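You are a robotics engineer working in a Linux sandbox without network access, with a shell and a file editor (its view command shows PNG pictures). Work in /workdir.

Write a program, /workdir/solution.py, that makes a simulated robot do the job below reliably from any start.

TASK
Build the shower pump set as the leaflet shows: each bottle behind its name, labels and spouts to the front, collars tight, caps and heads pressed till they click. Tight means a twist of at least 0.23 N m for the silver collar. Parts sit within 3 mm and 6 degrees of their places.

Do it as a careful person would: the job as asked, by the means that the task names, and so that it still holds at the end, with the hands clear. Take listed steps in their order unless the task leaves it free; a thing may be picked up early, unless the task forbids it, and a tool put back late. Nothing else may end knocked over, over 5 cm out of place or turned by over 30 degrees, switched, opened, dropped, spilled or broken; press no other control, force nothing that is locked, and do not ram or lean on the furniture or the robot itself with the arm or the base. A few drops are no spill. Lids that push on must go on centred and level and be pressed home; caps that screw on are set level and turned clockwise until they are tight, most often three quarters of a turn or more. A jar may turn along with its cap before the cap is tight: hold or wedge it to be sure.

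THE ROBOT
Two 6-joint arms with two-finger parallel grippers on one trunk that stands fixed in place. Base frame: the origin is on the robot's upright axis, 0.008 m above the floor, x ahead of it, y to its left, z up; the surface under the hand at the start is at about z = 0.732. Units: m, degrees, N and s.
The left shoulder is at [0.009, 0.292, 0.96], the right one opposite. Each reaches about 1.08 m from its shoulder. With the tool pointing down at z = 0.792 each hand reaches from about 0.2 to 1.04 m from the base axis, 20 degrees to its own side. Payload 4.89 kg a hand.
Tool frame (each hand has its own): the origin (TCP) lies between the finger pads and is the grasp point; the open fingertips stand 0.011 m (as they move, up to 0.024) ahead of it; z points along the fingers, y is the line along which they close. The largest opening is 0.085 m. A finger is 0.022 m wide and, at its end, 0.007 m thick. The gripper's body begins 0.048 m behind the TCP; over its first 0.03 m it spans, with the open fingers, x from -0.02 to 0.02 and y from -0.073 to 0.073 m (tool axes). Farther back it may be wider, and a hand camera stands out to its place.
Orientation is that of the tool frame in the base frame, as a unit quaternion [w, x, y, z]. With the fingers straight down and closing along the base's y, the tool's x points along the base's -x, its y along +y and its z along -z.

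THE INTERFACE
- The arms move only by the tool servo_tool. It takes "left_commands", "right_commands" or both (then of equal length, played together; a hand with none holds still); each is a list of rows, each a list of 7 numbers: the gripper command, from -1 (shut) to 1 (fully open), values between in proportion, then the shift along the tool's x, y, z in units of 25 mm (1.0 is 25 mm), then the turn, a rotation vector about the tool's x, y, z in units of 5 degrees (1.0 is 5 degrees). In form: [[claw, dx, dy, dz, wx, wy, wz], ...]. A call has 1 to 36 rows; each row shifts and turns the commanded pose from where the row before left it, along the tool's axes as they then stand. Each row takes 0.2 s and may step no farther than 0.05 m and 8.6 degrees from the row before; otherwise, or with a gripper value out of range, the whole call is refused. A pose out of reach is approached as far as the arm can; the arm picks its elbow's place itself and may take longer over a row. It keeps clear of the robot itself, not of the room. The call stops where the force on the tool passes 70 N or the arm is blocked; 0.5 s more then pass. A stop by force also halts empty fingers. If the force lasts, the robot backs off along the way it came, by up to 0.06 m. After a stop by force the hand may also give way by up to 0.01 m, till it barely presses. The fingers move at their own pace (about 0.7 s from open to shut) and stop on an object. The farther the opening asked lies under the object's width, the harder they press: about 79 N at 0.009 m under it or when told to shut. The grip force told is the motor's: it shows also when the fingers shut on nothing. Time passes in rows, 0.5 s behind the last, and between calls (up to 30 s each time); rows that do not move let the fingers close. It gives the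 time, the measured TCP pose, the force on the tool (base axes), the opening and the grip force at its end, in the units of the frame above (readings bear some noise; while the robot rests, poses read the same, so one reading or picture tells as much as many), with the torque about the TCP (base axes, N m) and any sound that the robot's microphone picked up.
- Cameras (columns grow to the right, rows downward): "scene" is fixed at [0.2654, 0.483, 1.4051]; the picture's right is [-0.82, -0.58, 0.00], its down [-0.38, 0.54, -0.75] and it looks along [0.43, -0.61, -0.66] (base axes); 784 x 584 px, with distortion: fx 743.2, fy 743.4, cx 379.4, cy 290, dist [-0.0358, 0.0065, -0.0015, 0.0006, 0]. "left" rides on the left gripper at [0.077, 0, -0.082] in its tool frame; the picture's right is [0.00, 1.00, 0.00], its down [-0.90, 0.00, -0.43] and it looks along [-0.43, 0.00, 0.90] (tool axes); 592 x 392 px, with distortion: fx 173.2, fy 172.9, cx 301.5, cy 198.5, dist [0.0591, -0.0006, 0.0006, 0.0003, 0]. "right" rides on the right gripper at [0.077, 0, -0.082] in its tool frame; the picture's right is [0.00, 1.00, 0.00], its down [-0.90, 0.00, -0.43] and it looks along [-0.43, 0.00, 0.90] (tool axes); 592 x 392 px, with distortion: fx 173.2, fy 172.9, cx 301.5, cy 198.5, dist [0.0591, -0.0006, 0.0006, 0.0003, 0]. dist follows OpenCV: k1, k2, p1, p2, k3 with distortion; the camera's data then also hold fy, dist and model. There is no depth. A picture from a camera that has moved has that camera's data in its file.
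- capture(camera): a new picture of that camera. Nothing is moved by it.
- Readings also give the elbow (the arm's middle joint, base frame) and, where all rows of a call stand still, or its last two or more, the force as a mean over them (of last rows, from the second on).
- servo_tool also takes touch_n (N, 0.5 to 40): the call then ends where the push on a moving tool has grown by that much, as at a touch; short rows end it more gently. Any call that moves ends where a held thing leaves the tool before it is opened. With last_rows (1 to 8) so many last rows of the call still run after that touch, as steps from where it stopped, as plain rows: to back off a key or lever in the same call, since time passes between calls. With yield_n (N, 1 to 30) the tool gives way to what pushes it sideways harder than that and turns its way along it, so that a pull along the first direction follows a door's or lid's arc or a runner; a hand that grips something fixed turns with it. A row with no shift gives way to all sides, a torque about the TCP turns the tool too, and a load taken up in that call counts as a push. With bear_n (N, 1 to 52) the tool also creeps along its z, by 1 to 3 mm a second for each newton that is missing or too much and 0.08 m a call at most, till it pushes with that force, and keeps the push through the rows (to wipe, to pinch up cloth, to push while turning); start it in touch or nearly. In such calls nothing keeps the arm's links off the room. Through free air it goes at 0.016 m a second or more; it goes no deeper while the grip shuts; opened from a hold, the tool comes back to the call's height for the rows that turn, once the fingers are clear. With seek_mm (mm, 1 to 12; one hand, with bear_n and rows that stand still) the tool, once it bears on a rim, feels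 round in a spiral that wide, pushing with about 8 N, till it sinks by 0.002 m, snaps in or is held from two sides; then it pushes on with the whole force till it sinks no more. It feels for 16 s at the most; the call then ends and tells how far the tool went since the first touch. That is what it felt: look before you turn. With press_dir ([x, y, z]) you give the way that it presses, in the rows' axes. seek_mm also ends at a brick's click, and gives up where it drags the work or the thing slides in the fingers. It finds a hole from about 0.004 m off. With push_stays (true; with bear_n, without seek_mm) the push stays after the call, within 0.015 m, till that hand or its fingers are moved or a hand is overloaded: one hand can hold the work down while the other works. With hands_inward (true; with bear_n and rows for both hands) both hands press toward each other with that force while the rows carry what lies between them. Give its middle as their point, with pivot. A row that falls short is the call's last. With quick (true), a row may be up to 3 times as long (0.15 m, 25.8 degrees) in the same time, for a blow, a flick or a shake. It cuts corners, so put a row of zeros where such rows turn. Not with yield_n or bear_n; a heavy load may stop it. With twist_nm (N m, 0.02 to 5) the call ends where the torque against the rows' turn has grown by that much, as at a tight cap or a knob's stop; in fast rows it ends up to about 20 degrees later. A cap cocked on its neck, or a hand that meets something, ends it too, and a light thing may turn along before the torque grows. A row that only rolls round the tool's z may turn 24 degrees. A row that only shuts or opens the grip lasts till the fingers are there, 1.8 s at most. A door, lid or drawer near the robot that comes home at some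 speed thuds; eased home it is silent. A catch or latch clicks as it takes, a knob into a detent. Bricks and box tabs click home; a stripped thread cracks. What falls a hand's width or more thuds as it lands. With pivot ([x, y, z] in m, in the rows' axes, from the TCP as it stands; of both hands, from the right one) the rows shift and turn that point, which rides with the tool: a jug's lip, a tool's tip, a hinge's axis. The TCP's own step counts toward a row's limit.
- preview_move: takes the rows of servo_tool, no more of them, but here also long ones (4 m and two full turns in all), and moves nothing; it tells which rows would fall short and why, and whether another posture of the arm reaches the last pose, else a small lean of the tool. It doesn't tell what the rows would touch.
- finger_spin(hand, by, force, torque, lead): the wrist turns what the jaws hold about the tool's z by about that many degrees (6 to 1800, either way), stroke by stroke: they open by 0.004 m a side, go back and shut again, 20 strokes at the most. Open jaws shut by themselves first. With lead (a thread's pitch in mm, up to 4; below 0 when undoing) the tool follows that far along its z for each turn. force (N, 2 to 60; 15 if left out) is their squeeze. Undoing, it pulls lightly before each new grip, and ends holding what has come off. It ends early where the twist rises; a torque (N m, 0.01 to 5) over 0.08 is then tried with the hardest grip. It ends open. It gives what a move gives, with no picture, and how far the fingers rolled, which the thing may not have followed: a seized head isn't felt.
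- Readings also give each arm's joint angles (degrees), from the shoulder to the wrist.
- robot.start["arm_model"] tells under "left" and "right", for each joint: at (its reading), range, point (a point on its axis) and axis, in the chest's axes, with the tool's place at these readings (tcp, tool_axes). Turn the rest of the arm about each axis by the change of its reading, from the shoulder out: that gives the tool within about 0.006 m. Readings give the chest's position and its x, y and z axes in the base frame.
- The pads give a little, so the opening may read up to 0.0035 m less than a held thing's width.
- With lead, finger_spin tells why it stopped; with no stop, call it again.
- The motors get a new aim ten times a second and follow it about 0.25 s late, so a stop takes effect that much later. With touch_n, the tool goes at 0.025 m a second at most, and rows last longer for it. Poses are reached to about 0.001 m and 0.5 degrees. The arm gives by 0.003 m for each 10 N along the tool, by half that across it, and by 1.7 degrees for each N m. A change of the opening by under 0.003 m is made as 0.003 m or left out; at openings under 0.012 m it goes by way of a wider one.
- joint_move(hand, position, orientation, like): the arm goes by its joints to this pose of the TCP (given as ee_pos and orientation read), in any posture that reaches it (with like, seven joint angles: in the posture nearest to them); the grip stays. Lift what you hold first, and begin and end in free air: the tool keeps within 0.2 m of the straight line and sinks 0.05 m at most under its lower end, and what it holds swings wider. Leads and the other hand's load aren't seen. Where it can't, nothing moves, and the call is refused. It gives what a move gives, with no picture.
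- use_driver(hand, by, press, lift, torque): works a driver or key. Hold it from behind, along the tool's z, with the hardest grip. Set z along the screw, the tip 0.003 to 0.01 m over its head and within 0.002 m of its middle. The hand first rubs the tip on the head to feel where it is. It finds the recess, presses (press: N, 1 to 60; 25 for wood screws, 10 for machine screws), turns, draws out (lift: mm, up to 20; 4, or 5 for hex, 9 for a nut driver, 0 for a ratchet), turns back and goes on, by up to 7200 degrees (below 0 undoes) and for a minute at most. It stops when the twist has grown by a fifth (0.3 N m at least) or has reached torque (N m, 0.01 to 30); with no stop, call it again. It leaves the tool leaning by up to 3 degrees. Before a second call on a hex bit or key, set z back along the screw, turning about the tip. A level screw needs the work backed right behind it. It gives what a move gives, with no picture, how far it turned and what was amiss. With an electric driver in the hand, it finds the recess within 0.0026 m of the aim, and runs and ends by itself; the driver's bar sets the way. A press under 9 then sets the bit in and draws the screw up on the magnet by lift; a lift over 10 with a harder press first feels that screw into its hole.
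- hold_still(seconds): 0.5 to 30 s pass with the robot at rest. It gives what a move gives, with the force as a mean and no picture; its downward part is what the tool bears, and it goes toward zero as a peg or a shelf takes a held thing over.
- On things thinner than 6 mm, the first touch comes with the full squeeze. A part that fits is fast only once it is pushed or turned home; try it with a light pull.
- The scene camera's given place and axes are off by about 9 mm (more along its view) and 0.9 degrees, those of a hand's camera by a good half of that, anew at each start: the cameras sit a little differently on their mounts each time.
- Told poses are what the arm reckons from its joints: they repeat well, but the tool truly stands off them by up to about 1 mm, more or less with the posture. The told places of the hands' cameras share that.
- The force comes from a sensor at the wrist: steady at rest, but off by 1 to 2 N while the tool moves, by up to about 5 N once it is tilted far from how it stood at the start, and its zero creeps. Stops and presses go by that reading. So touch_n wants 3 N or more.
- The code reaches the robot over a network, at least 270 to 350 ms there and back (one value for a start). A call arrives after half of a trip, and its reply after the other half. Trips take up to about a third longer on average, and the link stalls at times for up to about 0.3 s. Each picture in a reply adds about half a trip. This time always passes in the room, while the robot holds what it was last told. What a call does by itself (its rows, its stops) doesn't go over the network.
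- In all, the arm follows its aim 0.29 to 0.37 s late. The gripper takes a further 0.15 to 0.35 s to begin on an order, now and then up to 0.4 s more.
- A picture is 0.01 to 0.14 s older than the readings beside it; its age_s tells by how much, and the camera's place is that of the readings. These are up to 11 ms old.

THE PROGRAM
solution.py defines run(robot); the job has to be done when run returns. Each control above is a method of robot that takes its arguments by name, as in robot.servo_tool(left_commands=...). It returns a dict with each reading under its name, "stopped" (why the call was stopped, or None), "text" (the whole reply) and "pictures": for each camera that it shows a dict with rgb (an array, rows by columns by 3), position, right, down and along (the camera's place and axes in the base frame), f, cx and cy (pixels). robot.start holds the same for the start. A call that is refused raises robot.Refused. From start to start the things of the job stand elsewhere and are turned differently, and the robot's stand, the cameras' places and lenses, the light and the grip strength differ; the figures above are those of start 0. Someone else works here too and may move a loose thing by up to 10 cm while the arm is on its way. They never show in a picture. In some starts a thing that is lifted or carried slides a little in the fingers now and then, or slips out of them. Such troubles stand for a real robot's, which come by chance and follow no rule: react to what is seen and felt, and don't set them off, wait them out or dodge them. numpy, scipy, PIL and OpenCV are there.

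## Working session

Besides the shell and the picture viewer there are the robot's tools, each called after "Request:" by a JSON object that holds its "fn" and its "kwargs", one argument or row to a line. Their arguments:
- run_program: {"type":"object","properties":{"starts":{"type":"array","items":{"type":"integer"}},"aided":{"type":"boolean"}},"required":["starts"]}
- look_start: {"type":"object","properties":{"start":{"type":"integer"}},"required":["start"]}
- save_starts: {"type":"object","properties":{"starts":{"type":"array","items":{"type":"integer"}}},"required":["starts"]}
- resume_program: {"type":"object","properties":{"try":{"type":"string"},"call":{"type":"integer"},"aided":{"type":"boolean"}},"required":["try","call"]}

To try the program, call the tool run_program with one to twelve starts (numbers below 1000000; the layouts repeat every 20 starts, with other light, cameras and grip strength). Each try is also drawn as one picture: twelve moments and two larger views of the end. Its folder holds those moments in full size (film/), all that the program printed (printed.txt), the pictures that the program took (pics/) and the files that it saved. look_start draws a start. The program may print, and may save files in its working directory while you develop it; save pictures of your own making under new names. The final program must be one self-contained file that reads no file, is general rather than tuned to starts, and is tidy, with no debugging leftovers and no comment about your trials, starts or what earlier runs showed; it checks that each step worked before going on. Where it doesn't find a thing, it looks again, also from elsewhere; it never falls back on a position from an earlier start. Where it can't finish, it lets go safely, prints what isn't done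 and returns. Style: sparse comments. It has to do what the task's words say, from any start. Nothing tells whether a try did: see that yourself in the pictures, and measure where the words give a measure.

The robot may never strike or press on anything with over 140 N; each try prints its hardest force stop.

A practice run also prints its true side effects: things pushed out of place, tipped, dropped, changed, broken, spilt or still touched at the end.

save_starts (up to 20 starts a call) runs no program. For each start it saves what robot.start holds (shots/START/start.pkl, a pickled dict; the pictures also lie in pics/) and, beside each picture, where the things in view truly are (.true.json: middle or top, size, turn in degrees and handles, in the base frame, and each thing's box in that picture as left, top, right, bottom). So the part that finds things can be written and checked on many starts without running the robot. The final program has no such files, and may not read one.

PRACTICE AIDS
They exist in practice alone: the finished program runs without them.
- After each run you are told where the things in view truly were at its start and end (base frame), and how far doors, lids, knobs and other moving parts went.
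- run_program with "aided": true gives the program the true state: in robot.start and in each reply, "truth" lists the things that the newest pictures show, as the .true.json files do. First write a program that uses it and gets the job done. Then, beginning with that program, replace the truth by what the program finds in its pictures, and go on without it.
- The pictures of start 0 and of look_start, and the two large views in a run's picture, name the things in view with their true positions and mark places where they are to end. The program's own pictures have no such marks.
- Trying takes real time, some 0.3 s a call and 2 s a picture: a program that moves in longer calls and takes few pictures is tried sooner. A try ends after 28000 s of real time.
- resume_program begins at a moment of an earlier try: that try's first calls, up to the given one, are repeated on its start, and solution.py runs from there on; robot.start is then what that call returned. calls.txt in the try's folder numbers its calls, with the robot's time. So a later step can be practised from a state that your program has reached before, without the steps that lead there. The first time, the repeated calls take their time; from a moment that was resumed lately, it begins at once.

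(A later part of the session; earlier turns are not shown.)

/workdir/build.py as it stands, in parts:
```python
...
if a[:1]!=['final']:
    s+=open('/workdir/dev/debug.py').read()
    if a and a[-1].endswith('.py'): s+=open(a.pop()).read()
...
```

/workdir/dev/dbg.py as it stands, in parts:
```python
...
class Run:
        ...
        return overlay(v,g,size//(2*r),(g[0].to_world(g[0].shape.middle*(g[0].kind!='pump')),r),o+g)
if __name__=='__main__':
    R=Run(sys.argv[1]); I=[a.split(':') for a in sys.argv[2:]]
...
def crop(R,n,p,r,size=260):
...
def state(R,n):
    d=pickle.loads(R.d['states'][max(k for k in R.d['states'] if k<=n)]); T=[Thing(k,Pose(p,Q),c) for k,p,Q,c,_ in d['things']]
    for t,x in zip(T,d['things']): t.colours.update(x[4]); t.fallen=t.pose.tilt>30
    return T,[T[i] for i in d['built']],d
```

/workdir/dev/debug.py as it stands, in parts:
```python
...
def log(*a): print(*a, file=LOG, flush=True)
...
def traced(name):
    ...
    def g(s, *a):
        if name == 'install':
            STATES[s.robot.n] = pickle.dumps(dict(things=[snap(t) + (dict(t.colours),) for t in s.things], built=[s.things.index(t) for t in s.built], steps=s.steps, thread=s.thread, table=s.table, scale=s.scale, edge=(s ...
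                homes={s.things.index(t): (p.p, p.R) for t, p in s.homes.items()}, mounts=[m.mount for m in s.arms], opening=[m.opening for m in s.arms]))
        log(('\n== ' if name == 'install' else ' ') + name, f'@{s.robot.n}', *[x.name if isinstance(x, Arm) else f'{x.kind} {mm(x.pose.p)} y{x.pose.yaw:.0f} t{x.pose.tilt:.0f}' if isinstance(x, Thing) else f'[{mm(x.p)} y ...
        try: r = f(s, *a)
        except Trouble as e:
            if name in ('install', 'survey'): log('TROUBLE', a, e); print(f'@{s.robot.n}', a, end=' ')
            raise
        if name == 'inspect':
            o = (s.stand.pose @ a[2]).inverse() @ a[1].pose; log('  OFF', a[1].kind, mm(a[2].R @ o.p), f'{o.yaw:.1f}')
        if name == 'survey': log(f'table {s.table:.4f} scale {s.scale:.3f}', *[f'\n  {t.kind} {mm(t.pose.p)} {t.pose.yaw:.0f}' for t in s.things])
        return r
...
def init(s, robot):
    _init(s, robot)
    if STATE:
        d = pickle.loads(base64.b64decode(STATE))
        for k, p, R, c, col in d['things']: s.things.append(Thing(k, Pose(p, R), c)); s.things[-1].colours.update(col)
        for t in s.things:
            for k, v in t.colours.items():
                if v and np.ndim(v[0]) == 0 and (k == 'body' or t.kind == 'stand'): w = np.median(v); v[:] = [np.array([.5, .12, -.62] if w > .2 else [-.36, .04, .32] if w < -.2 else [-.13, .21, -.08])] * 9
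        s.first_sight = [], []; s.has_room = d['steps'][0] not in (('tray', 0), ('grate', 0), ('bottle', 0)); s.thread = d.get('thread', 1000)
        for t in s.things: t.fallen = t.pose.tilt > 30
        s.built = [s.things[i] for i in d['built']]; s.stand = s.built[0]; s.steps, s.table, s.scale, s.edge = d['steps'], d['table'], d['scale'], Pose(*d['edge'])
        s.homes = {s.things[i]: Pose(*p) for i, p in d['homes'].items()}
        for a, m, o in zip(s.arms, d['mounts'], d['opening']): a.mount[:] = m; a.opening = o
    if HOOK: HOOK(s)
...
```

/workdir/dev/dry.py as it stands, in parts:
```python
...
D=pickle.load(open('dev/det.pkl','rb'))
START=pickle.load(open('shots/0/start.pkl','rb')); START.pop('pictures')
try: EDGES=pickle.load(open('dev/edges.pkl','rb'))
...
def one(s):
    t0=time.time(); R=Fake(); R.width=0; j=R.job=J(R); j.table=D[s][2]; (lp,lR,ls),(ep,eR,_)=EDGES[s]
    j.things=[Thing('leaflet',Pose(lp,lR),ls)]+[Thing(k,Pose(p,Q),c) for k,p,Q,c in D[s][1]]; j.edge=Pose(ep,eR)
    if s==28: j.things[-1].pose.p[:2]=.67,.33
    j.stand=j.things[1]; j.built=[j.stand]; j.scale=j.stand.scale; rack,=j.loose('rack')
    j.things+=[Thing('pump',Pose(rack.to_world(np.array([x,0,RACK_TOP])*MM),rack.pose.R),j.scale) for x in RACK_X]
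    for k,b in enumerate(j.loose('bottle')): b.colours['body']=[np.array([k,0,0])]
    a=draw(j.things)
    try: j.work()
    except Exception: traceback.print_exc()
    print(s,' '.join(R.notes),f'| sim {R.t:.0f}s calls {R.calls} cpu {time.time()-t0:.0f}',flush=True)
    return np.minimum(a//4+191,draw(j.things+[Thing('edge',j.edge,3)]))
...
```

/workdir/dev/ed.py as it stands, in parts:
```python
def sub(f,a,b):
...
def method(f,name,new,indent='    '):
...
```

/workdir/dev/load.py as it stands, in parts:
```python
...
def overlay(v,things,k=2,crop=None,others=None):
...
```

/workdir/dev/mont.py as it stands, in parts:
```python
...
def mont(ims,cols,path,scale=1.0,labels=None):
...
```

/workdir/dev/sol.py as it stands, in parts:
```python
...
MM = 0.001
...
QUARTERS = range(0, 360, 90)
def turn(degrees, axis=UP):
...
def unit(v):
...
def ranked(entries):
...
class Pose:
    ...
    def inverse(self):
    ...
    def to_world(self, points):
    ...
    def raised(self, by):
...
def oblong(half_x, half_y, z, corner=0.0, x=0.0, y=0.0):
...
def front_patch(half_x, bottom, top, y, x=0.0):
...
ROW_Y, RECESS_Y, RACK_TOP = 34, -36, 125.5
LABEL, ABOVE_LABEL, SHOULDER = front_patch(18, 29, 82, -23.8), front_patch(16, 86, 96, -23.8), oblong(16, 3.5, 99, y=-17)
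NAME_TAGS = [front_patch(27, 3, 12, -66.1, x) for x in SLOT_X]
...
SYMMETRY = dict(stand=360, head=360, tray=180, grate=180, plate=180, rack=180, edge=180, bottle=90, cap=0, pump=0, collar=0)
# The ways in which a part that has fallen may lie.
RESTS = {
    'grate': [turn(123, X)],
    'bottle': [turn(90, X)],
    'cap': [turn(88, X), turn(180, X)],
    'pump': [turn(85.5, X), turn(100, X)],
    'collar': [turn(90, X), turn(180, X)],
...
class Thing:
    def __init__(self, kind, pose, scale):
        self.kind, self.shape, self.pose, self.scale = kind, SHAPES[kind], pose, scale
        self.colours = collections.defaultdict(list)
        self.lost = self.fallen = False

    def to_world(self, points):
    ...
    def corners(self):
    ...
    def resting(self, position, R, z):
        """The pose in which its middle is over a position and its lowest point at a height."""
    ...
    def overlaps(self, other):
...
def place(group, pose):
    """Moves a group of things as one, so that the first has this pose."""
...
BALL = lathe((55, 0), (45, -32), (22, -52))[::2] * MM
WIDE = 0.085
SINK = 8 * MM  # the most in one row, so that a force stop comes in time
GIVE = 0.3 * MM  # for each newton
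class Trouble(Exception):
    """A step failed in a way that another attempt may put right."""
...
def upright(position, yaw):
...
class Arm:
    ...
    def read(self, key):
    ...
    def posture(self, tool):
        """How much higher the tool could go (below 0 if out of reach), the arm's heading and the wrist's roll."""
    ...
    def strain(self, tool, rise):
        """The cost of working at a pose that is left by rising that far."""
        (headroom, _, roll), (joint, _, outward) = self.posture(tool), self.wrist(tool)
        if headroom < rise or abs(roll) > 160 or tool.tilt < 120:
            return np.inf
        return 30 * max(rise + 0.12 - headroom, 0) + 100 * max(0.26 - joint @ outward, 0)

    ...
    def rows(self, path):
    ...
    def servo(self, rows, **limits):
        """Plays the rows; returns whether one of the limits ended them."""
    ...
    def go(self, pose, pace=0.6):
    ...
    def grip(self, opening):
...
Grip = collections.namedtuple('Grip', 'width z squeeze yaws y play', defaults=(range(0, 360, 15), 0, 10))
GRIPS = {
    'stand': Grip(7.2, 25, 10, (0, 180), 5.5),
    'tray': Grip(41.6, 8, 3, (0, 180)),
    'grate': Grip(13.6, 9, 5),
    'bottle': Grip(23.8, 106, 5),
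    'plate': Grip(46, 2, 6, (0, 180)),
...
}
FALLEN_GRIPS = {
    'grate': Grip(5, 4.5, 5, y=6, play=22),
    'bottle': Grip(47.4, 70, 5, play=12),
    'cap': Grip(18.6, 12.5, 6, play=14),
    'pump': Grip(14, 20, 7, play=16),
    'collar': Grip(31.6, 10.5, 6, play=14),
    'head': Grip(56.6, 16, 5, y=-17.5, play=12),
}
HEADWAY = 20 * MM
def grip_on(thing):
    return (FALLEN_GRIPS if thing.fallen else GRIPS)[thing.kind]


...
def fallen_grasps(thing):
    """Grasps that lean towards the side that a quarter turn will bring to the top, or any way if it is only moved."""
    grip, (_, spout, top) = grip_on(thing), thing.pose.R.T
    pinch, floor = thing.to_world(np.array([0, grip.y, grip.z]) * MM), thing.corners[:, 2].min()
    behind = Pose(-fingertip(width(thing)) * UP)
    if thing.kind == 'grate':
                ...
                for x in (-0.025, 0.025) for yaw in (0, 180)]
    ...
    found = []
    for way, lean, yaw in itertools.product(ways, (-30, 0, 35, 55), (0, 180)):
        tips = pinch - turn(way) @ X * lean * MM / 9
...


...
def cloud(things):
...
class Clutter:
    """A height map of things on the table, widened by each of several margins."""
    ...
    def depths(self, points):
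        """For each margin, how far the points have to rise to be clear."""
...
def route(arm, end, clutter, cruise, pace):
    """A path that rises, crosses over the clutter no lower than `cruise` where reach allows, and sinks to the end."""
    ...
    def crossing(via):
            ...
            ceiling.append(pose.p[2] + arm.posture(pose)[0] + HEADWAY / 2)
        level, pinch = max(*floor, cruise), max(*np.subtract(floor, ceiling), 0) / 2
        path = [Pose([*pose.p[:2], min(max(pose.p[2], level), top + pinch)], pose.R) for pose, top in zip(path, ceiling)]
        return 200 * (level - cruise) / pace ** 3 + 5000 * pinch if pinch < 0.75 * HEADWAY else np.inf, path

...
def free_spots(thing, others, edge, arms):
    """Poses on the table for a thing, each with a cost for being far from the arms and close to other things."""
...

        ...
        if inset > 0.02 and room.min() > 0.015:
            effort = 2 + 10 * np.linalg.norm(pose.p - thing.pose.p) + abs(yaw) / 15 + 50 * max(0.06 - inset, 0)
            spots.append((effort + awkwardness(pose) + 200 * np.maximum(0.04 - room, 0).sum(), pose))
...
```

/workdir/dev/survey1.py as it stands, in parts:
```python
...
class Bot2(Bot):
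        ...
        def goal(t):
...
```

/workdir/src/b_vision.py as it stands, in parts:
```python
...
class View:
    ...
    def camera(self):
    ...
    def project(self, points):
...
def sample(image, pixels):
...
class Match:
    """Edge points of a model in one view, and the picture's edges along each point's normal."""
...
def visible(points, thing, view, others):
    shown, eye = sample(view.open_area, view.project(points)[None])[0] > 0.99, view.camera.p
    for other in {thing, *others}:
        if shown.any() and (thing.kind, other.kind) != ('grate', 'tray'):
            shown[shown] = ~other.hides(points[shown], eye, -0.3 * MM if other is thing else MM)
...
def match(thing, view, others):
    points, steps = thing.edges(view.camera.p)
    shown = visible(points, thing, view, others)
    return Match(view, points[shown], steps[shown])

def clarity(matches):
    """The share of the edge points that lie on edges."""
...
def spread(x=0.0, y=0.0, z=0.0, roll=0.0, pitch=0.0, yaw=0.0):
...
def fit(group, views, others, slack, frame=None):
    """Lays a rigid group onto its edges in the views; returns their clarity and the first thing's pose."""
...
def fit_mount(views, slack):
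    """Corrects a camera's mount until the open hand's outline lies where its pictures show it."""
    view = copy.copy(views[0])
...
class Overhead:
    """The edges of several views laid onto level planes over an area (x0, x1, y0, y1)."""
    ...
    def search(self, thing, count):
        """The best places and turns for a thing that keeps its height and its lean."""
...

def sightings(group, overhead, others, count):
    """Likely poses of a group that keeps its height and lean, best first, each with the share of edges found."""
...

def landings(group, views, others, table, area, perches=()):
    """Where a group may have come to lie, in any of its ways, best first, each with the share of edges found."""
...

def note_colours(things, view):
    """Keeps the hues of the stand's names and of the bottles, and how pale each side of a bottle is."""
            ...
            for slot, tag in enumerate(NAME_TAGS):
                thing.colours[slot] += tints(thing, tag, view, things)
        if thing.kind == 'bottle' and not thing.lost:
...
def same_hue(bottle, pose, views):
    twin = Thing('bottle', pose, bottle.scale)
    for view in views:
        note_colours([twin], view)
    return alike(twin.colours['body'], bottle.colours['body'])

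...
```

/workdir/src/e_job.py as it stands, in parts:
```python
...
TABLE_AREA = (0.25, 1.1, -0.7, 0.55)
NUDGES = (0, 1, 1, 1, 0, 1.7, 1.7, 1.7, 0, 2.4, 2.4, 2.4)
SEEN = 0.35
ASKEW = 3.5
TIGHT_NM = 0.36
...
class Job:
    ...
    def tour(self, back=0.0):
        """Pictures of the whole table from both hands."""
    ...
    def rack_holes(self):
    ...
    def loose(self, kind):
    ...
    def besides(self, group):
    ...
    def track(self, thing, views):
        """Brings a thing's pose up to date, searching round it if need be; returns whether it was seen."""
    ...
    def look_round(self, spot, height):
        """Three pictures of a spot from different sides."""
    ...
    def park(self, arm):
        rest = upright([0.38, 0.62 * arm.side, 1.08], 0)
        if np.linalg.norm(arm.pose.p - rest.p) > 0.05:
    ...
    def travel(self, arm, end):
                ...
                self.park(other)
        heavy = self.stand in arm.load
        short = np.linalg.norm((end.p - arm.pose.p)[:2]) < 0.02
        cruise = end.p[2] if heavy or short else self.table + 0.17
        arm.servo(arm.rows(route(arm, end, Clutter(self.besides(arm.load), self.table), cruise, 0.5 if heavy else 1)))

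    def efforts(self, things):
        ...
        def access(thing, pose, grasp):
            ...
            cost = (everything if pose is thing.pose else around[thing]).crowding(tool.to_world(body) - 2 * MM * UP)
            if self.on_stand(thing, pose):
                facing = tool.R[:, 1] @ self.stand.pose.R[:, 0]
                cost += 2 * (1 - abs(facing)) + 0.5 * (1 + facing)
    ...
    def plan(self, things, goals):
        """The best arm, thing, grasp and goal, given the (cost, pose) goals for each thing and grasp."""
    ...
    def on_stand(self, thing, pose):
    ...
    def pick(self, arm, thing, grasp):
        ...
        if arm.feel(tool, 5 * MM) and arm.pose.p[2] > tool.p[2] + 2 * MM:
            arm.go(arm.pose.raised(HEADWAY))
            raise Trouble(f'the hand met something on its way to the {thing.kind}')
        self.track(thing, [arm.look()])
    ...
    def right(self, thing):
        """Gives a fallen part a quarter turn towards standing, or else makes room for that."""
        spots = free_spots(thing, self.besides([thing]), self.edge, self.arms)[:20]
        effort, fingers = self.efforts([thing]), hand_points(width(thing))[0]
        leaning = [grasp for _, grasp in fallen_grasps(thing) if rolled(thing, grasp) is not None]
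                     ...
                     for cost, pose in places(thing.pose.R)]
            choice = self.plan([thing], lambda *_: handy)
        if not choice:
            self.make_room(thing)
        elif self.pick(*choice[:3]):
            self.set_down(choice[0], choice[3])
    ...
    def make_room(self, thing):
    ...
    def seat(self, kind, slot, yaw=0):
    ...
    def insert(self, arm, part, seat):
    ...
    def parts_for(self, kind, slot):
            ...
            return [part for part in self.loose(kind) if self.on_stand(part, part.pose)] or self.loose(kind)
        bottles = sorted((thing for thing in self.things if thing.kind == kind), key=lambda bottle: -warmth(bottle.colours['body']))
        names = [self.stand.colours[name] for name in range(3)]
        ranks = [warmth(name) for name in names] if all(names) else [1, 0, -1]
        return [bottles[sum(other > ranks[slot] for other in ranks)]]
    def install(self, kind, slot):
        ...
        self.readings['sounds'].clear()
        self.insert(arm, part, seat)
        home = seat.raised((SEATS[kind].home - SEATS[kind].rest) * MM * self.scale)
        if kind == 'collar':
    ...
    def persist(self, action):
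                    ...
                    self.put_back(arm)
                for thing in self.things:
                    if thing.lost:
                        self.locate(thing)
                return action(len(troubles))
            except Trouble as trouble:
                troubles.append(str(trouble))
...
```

View /workdir/pics/m.png

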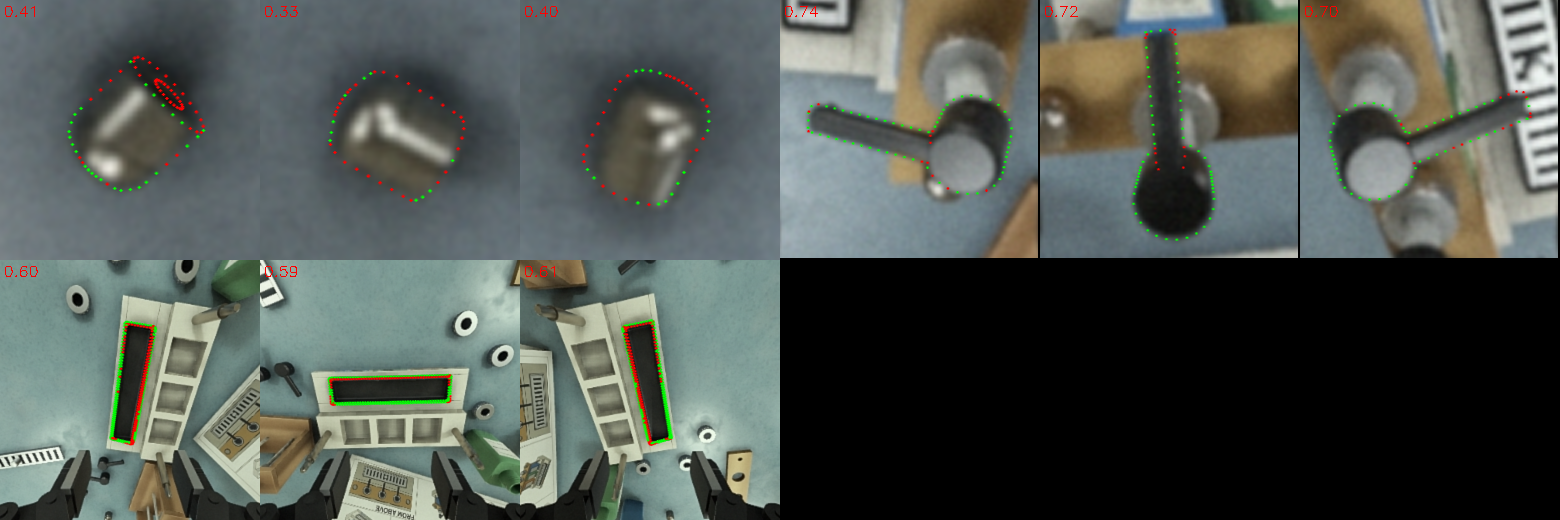

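```bash
cd /workdir && dev/lg.sh 025_start111 124 131 | cut -c1-120 | tail -8; cat > /tmp/e6.py <<'EOF'
import sys; sys.path.insert(0,'/workdir/dev')
from ed import *
sub('a',"LABEL, ABOVE_LABEL, SHOULDER = front_patch(18, 29, 82, -23.8), front_patch(16, 86, 96, -23.8), oblong(16, 3.5, 99, y=-17)","LABEL, ABOVE_LABEL = front_patch(18, 29, 82, -23.8), front_patch(16, 86, 96, -23.8)")
sub('a',"""        self.colours = collections.defaultdict(list)
        self.lost = self.fallen = False
""","""        self.colour, self.patches = None, collections.defaultdict(list)
        self.lost, self.fallen, self.grip = False, False, 0
""")
sub('a',"# The ways in which a part that has fallen may lie.\n","# The heights at which a part that has fallen may lie, and its ways of lying.\nLEDGES = (0, 10, 21, 36, 124)\n")
method('b','sightings','''
def sightings(group, overhead, others, count, possible=lambda thing: True):
    """Likely poses of a group that keeps its height and lean, best first, each with its clarity."""
    group, found = [copy.copy(thing) for thing in group], []
    top = [thing for thing in group if thing is group[0] or SYMMETRY[thing.kind] == 180][-1]
    offsets = [Pose(R=turn(yaw)) @ top.pose.inverse() @ group[0].pose for yaw in ([0] if top is group[0] else [0, 180])]
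    for (score, pose), offset in itertools.product(overhead.search(top, 400), offsets):
        place(group, pose @ offset)
        if len(found) < count * len(offsets) and possible(group[0]) and not any(group[0].overlaps(other) for other in others):
            shown, pose = fit(group, overhead.views, others, spread(2, 2, yaw=3), Pose(pose.p))
            found.append((shown + score, shown, pose))
    return [entry[1:] for entry in ranked(found)]
''','')
method('b','landings','''
def landings(group, views, others, levels, area, perches):
    """Where a group may have come to lie, in any of its ways, best first, each with its clarity."""
    group, overhead = [copy.copy(thing) for thing in group], Overhead(views, area)
    thing, clutter, found = group[0], Clutter(others, levels[0]), []

    def possible(twin):
        return clutter.depths(cloud([twin]))[0] > -6 * MM and alike(colour_of(twin, views, others), twin.colour)

    def loosened(shown, pose):
        place(group, pose)
        for _ in range(3):
            free = fit(group, views, others, spread(2, 2, 3, 4, 4, 2), Pose(thing.middle))
            place(group, free[1])
        return ranked([(shown, pose), (free[0] - 0.08, free[1])])[0]

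    for z, R in itertools.product(levels, [turn(0)] * (thing.kind != 'pump') + RESTS.get(thing.kind, [])):
        place(group, thing.resting(thing.pose.p, R, z))
        found += sightings(group, overhead, others, 4 if z == levels[0] else 2, possible)
    found = ranked(found)[:6]
    for pose in perches:
        place(group, pose)
        if alike(colour_of(thing, views, others), thing.colour):
            found.append(fit(group, views, others, spread(1, 1, yaw=4 * thing.shows_turn)))
    return ranked(loosened(*entry) for entry in ranked(found)[:9])
''','')
method('b','tints','''
def hue(colour):
    return colour - colour.mean()


def warmth(colour):
    return colour[0] - colour[2]


def alike(colour, known):
    return colour is not None and abs((colour - known).mean()) < 0.7 and (
        np.linalg.norm(hue(colour - known)) < 0.13 + 0.3 * np.linalg.norm(hue(known)))


def colours_at(points, view):
    return np.log(sample(view.rgb, view.project(points)[None])[0] + 5.0)


def colour_of(thing, views, others):
    """A thing's log colour, or None if no view shows it."""
    points, seen = thing.to_world(thing.shape.core), []
    for view in views:
        seen.extend(colours_at(points, view)[visible(points, thing, view, set(others) - {thing})])
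    return np.median(seen, axis=0) if seen else None


def hues(thing, patch, view, others):
    """The hue of a patch on a thing, in a list that is empty if the view doesn't show it."""
    inner = patch.mean(0) + (patch - patch.mean(0)) * 0.7
    points = thing.to_world(MM * np.linspace(np.linspace(*inner[:2], 7), np.linspace(*inner[:1:-1], 7), 5).reshape(-1, 3))
    outward = thing.pose.R @ unit(np.cross(patch[1] - patch[0], patch[2] - patch[1]))
    if unit(view.camera.p - points.mean(0)) @ outward < 0.25:
        return []
    shown = visible(points, thing, view, others)
    return [hue(np.median(colours_at(points, view)[shown], axis=0))] if shown.mean() > 0.4 else []
''','')
sub('b',"    for other in {thing, *others}:\n","    for other in others:\n")
sub('b',"""    shown = visible(points, thing, view, others)
    return Match(""","""    shown = visible(points, thing, view, {thing, *others})
    return Match(""")
s=open('/workdir/src/b_vision.py').read(); s=s[:s.index('def note_colours')]+'''def note_patches(things, view):
    """Keeps how warm the hue of each name on the stand is, and how pale each side of a bottle."""
    for thing in things:
        if thing.kind == 'stand':
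            for slot, tag in enumerate(NAME_TAGS):
                thing.patches[slot] += map(warmth, hues(thing, tag, view, things))
        if thing.kind == 'bottle' and not thing.lost:
            for yaw in QUARTERS:
                for label, body in zip(*(hues(thing, patch @ turn(yaw), view, things) for patch in (LABEL, ABOVE_LABEL))):
                    if alike(body, hue(thing.colour)):
                        thing.patches[yaw].append(1 - label @ body / (body @ body))


def forget_label(thing):
    if thing.kind == 'bottle':
        thing.patches = collections.defaultdict(list)


def label_turn(bottle):
    """The turn that brings the label to the front: the palest side, or one not yet seen if none is pale."""
    return max(QUARTERS, key=lambda yaw: np.median(bottle.patches[yaw] or 0.4))
'''; open('/workdir/src/b_vision.py','w').write(s)
s=open('/workdir/src/e_job.py').read().replace('note_colours','note_patches').replace("warmth(bottle.colours['body'])","warmth(bottle.colour)").replace('.colours[','.patches[').replace("[warmth(name) for name in names]","[np.median(name) for name in names]"); open('/workdir/src/e_job.py','w').write(s)
sub('e',"""        for view in views:
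            note_patches(self.things, view)
        self.first_sight""","""        for thing in self.things:
            thing.colour = colour_of(thing, views, self.things)
        for view in views:
            note_patches(self.things, view)
        self.first_sight""")
method('e','locate','''
    def perches(self, thing):
        """The holes and the seat that a part may have dropped into."""
        kind, slot = self.steps[0] if self.steps else (None, 0)
        yaws = range(0, 360, 12) if kind == 'head' else [0]
        seats = [self.stand.pose @ self.seat(kind, slot, yaw) for yaw in yaws if kind == thing.kind]
        taken = [other.pose.p for other in self.besides([thing]) if other.kind == thing.kind]
        return [pose for pose in seats + self.rack_holes() * (thing.kind == 'pump') if all(np.linalg.norm(pose.p - p) > 0.01 for p in taken)]

    def finds(self, thing, views, centre=None, reach=None):
        """Likely poses of a lost thing round a spot, or else all over the table, best first."""
        group, area, perches, ledges = self.group(thing), TABLE_AREA, self.perches(thing), [0]
        if reach:
            area = (centre[0] - reach, centre[0] + reach, centre[1] - reach, centre[1] + reach)
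            perches = [pose for pose in perches if np.linalg.norm((pose.p - centre)[:2]) < reach]
            ledges = [0] if thing is self.stand else LEDGES
        found = views and landings(group, views, self.besides(group), self.table + np.multiply(ledges, MM * self.scale), area, perches)
        return ranked((shown - self.scenery(thing, pose), pose) for shown, pose in found)

    def locate(self, thing):
        """Seeks a lost thing round where it last was, then all over the table, and checks each find from close by."""
        group, spot, thing.lost = self.group(thing), thing.middle, True
        size, checked = np.ptp(thing.shape.corners, axis=0).max(), []
        best = SEEN, None
        guess = thing.resting(spot, turn(thing.pose.yaw), self.table)
        for reach in (0.25, None):
            place(group, guess)
            views = self.look_round(spot, 0.24) if reach else self.tour()
            if thing is not self.stand:
                self.track(self.stand, views)
            for shown, pose in self.finds(thing, views, spot, reach):
                place(group, pose)
                if shown > SEEN - 0.08 and best[0] < SURE and all(np.linalg.norm(thing.middle - middle) > 0.02 for middle in checked):
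                    checked.append(thing.middle)
                    close = views[:3] * bool(reach) + self.look_round(thing.middle, min(0.1 + size, 0.18))
                    best = ranked([best] + self.finds(thing, close, thing.middle, 0.03 + size))[0]
                    log(f'  LOCATE {thing.kind} {shown:.2f} at {(pose.p*1e3).round()} best {best[0]:.2f}', best[1] and f'tilt {best[1].tilt:.0f} at {(best[1].p*1e3).round()}', f'views {[v.n for v in close]}')
            if best[0] >= SURE:
                break
        place(group, best[1] or guess)
        if not best[1]:
            raise Trouble(f'the {thing.kind} was not found')
        thing.lost, thing.fallen, thing.grip = False, thing.pose.tilt > 30, 0
        forget_label(thing)
''')
method('e','scenery','''
    def scenery(self, thing, pose):
        """How much of a find beside the stand the first pictures showed already, where nothing stood then."""
        if self.on_stand(thing, pose):
            return 0
        return max(fit([Thing(thing.kind, pose, self.scale)], *self.first_sight, spread(1, 1, 1))[0] - 0.15, 0)
''')
sub('e',"SEEN = 0.35\n","SEEN, SURE = 0.35, 0.48\n")
# grips
sub('d',"""    'grate': Grip(5, 4.5, 5, y=6, play=22),
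    'bottle': Grip(47.4, 70, 5, play=12),
    'cap': Grip(18.6, 12.5, 6, play=14),
    'pump': Grip(14, 20, 7, play=16),
    'collar': Grip(31.6, 10.5, 6, play=14),
    'head': Grip(56.6, 16, 5, y=-17.5, play=12),
""","""    'grate': [Grip(5, 4.5, 5, ACROSS, 6, 22)],
    'bottle': [Grip(47.4, 70, 5, ACROSS, 0, 12), Grip(47.4, 25, 5, ACROSS), Grip(23.8, 114, 7, ACROSS)],
    'cap': [Grip(18.6, 12.5, 6, ACROSS, 0, 14), Grip(18.6, 2, 6, ACROSS), Grip(20.5, 10.2, 6, ALONG)],
    'pump': [Grip(14, 20, 7, ACROSS, 0, 16), Grip(12, -15, 7, ACROSS), Grip(5.4, -55, 4, ACROSS), Grip(5.4, -98, 4, ACROSS)],
    'collar': [Grip(31.6, 10.5, 6, ACROSS, 0, 14), Grip(31.6, 0, 6, ACROSS), Grip(31.6, 15, 6, ACROSS), Grip(15.6, 7.8, 6, ALONG)],
    'head': [Grip(56.6, 16, 5, ACROSS, -17.5, 12), Grip(20.8, 10, 6, ALONG)],
""")
sub('d',"FALLEN_GRIPS = {","# The first grip on a fallen part serves to right it, the others to fetch it out of a tight place.\nACROSS, ALONG = (0,), (90,)\nFALLEN_GRIPS = {")
sub('d',"    return (FALLEN_GRIPS if thing.fallen else GRIPS)[thing.kind]","    return FALLEN_GRIPS[thing.kind][thing.grip] if thing.fallen else GRIPS[thing.kind]")
sub('d',"itertools.product(ways, (-30, 0, 35, 55), (0, 180))","itertools.product(np.add(ways, grip.yaws), (-30, 0, 35, 55), (0, 180))")
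sub('e',"""            choice = self.plan([thing], lambda *_: handy)
        if not choice:
            self.make_room(thing)
""","""            for thing.grip in range(len(FALLEN_GRIPS[thing.kind]) if thing.pose.tilt < 135 or thing.kind == 'head' else 1):
                choice = self.plan([thing], lambda *_: handy)
                if choice:
                    break
        if not choice:
            thing.grip = 0
            self.make_room(thing)
""")
sub('e',"""        spots = free_spots(thing, self.besides([thing]), self.edge, self.arms)[:20]
""","""        thing.grip = 0
        spots = free_spots(thing, self.besides([thing]), self.edge, self.arms)[:20]
""")
sub('e',"            if self.on_stand(thing, pose):\n                facing","            if self.on_stand(thing, pose) and pose.tilt < 30:\n                facing")
sub('e',"""            arm.go(arm.pose.raised(HEADWAY))
            raise""","""            arm.go(tool.raised(min(clear, arm.posture(tool)[0])))
            thing.lost = True
            raise""")
sub('e',"""        self.insert(arm, part, seat)
""","""        if kind != 'collar' or np.linalg.norm((part.pose.p - goal.p) * (1, 1, 0.5)) > 4 * MM:
            self.insert(arm, part, seat)
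""")
# reach and routes
sub('c',"        if headroom < rise or abs(roll) > 160 or tool.tilt < 120:\n","        by_other_arm = np.linalg.norm((self.base + joint - REST * (1, -self.side, 1))[:2]) < 0.3\n        if headroom < rise or abs(roll) > 160 or tool.tilt < 120 or by_other_arm:\n")
sub('c',"WIDE = 0.085\n","REST = np.array([0.38, 0.62, 1.08])\nWIDE = 0.085\n")
sub('e',"upright([0.38, 0.62 * arm.side, 1.08], 0)","upright(REST * (1, arm.side, 1), 0)")
sub('d',"""        path = [Pose([*pose.p[:2], min(max(pose.p[2], level), top + pinch)], pose.R) for pose, top in zip(path, ceiling)]
""","""        floor = ndimage.maximum_filter1d([start.p[2], *np.maximum(floor, cruise), end.p[2]], 3)[1:-1]
        arch = np.minimum(np.maximum.accumulate(floor), np.maximum.accumulate(floor[::-1])[::-1])
        path = [Pose([*pose.p[:2], min(z, top + pinch)], pose.R) for pose, z, top in zip(path, arch, ceiling)]
""")
sub('d',"level, pinch = max(*floor, cruise), max(*np.subtract(floor, ceiling), 0) / 2","pinch = max(*np.subtract(floor, ceiling), 0) / 2")
sub('d',"return 200 * (level - cruise) / pace ** 3 + 5000 * pinch","return 200 * (arch.max() - max(cruise, start.p[2], end.p[2])) / pace ** 3 + 5000 * pinch")
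sub('e',"""        heavy = self.stand in arm.load
        short = np.linalg.norm((end.p - arm.pose.p)[:2]) < 0.02
        cruise = end.p[2] if heavy or short else self.table + 0.17
        arm.servo(arm.rows(route(arm, end, Clutter(self.besides(arm.load), self.table), cruise, 0.5 if heavy else 1)))
""","""        cruise, pace = self.table + 0.17, 1
        if arm.load:
            cruise = min(arm.pose.p[2] - arm.load[0].corners[:, 2].min() + self.table + 0.035, end.p[2] + 0.015)
            pace = 0.5 if self.stand in arm.load else 0.7
        if np.linalg.norm((end.p - arm.pose.p)[:2]) < 0.02:
            cruise = end.p[2]
        arm.servo(arm.rows(route(arm, end, Clutter(self.besides(arm.load), self.table), cruise, pace)))
""")
sub('d',"abs(yaw) / 15 + 50 * max(0.06 - inset, 0)","abs(yaw) / 15 + 30 * max(0.15 - inset, 0)")
d='/workdir/dev/debug.py'
s=open(d).read(); a=s.index("        for t in s.things:\n            for k, v in t.colours"); b=s.index("        s.first_sight = []"); s=s[:a]+s[b:]
s=s.replace("(dict(t.colours),)","(dict(t.patches, colour=t.colour),)").replace("s.things[-1].colours.update(col)","s.things[-1].colour = col.pop('colour'); s.things[-1].patches.update(col)"); open(d,'w').write(s)
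sub('/workdir/dev/dbg.py',"t.colours.update(x[4]); t.fallen","t.fallen")
sub('/workdir/dev/dbg.py',"    return T,[T[i]","""    V=[R.view(v['n']) for v in R.d['views'][:12]]; T0=[Thing(k,Pose(p,Q),c) for k,p,Q,c,_ in pickle.loads(next(iter(R.d['states'].values())))['things']]
    for t,u in zip(T,T0): t.colour=colour_of(u,V,T0)
    d['first']=V,T0
    return T,[T[i]""")
sub('/workdir/dev/dry.py',"b.colours['body']=[np.array([k,0,0])]","b.colour=np.array([k,0,0])")
EOF
python /tmp/e6.py && cat > dev/t_locate.py <<'EOF'
# replays the looks that followed each drop: python dev/t_locate.py RUNPREFIX [starts]
from dbg import *
import re,os
START=pickle.load(open('shots/0/start.pkl','rb')); START.pop('pictures')
def job(R,n):
    T,B,d=state(R,n); j=Job(types.SimpleNamespace(start=START)); j.things,j.built,j.stand,j.steps,j.table,j.scale,j.first_sight,j.edge=T,B,B[0],d['steps'],d['table'],d['scale'],d['first'],Pose(*d['edge']); return j
def one(name):
    R=Run(name); out=[]; ns=[v['n'] for v in R.d['views']]; seen=set(); log=open(f'runs/{name}/log.txt').read()
    for m in re.finditer(r'^ locate @(\d+) (\w+) (\S+) (\S+) (\S+).*\n((?:(?! locate|==).*\n)*)',log,re.M):
        n,k=int(m[1]),m[2]; spot=np.array([float(m[i]) for i in(3,4,5)])*MM
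        if (k,m[3]) in seen: continue
        seen.add((k,m[3])); j=job(R,n); was=np.array([float(x) for x in re.findall(rf'^ pick @\d+ \w+ {k} (\S+) (\S+)',log[log.rindex('== install',0,m.start()):],re.M)[0]])*MM
        t=min(j.loose(k) or [j.stand],key=lambda t:np.linalg.norm(t.pose.p[:2]-was)); t.lost=True; t0=time.time()
        V=[R.view(x) for x in [x for x in ns if x>n][:3]]; j.track(j.stand,V); F=j.finds(t,V,spot,.25)
        if not F: out.append((crop(R,V[1].n,spot*1e3,100,150),f'{name[-3:]} {k} none')); continue
        t.pose=F[0][1]; mid=t.middle; c=colour_of(t,V,j.things)-t.colour
        other=max([0]+[a for a,p in F if np.linalg.norm(p.to_world(t.shape.middle)-mid)>.04]); v=max(V,key=lambda v:match(t,v,j.things).hits); r=25 if k in('cap','collar','head') else 75
        out.append((overlay(v,[t],75//r,(mid,r),j.things),f'{name[-2:]} {F[0][0]*100:.0f}/{other*100:.0f} t{t.pose.tilt:.0f}'))
        print(f'{k[:3]}{c.mean():.1f},{np.linalg.norm(hue(c)):.2f},{time.time()-t0:.0f}s',end=' ',flush=True)
    return out
if __name__=='__main__':
    import multiprocessing as mp; cv2.setNumThreads(1)
    N=[f'{sys.argv[1]}_start{s}' for s in sys.argv[2:]]; I=sum(mp.Pool(2).map(one,N,1),[]); mont([i for i,_ in I],10,'pics/m.png',labels=[l for _,l in I])
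EOF
time OMP_NUM_THREADS=1 python dev/t_locate.py 025 102 103 104 105 106 107 108 109 110 111
```

```text
#127 t306 l feel n8 g29 -> 575.7 412.0 773.6 y31.2 F -0.2 -0.1 -0.2 T 0.0 gap 28.8/0  
fit111 @128 track cap 0.08 d -2.2 0.3 0.0 r 0.0 0.0 0.0
#129 t308 l grip n1 g10 -> 575.7 412.1 773.7 y31.2 F -0.5 0.1 -0.1 T 0.01 gap 9.5/0  
#130 t310 l grip n1 g7 -> 575.7 412.1 773.7 y31.2 F -0.3 -0.1 0.2 T 0.0 gap 6.5/0  
#131 t311 l grip n1 g29 -> 575.7 412.1 773.7 y31.2 F -0.4 0.0 -0.1 T 0.01 gap 29.3/0  
TROUBLE ('cap', 0) the cap was not gripped
== install @131 cap 0
pick @131 right cap 570.5 -289.0 745.4 y1 t0 [0.0 0.0 28.4 y-150 t180]
pum0.2,0.04,6s bot0.4,0.05,6s col-0.3,0.06,4s tra-0.1,0.11,5s col0.3,0.04,3s col0.2,0.03,3s hea-0.0,0.03,7s hea0.1,0.03,7s hea0.3,0.06,10s hea0.0,0.02,7s hea0.2,0.01,7s hea0.3,0.02,7s hea0.3,0.10,9s hea0.5,0.08,8s hea0.3,0.12,8s pla0.1,0.01,4s hea0.6,0.07,8s pla0.0,0.04,7s pum0.3,0.05,5s cap-0.5,0.10,4s cap0.1,0.02,7s cap-0.6,0.09,3s col0.1,0.09,3s cap-0.6,0.08,3s cap-0.5,0.08,3s col-0.1,0.06,6s gra0.0,0.00,4s col-0.7,0.10,6s pum0.3,0.01,5s col0.2,0.03,6s pum0.3,0.01,5s pum0.3,0.01,8s pum0.1,0.02,5s pum-0.0,0.02,6s pum0.4,0.02,7s cap0.1,0.01,3s pum0.3,0.02,7s 
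real	1m52.936s
user	3m37.032s
sys	0m0.875s
```

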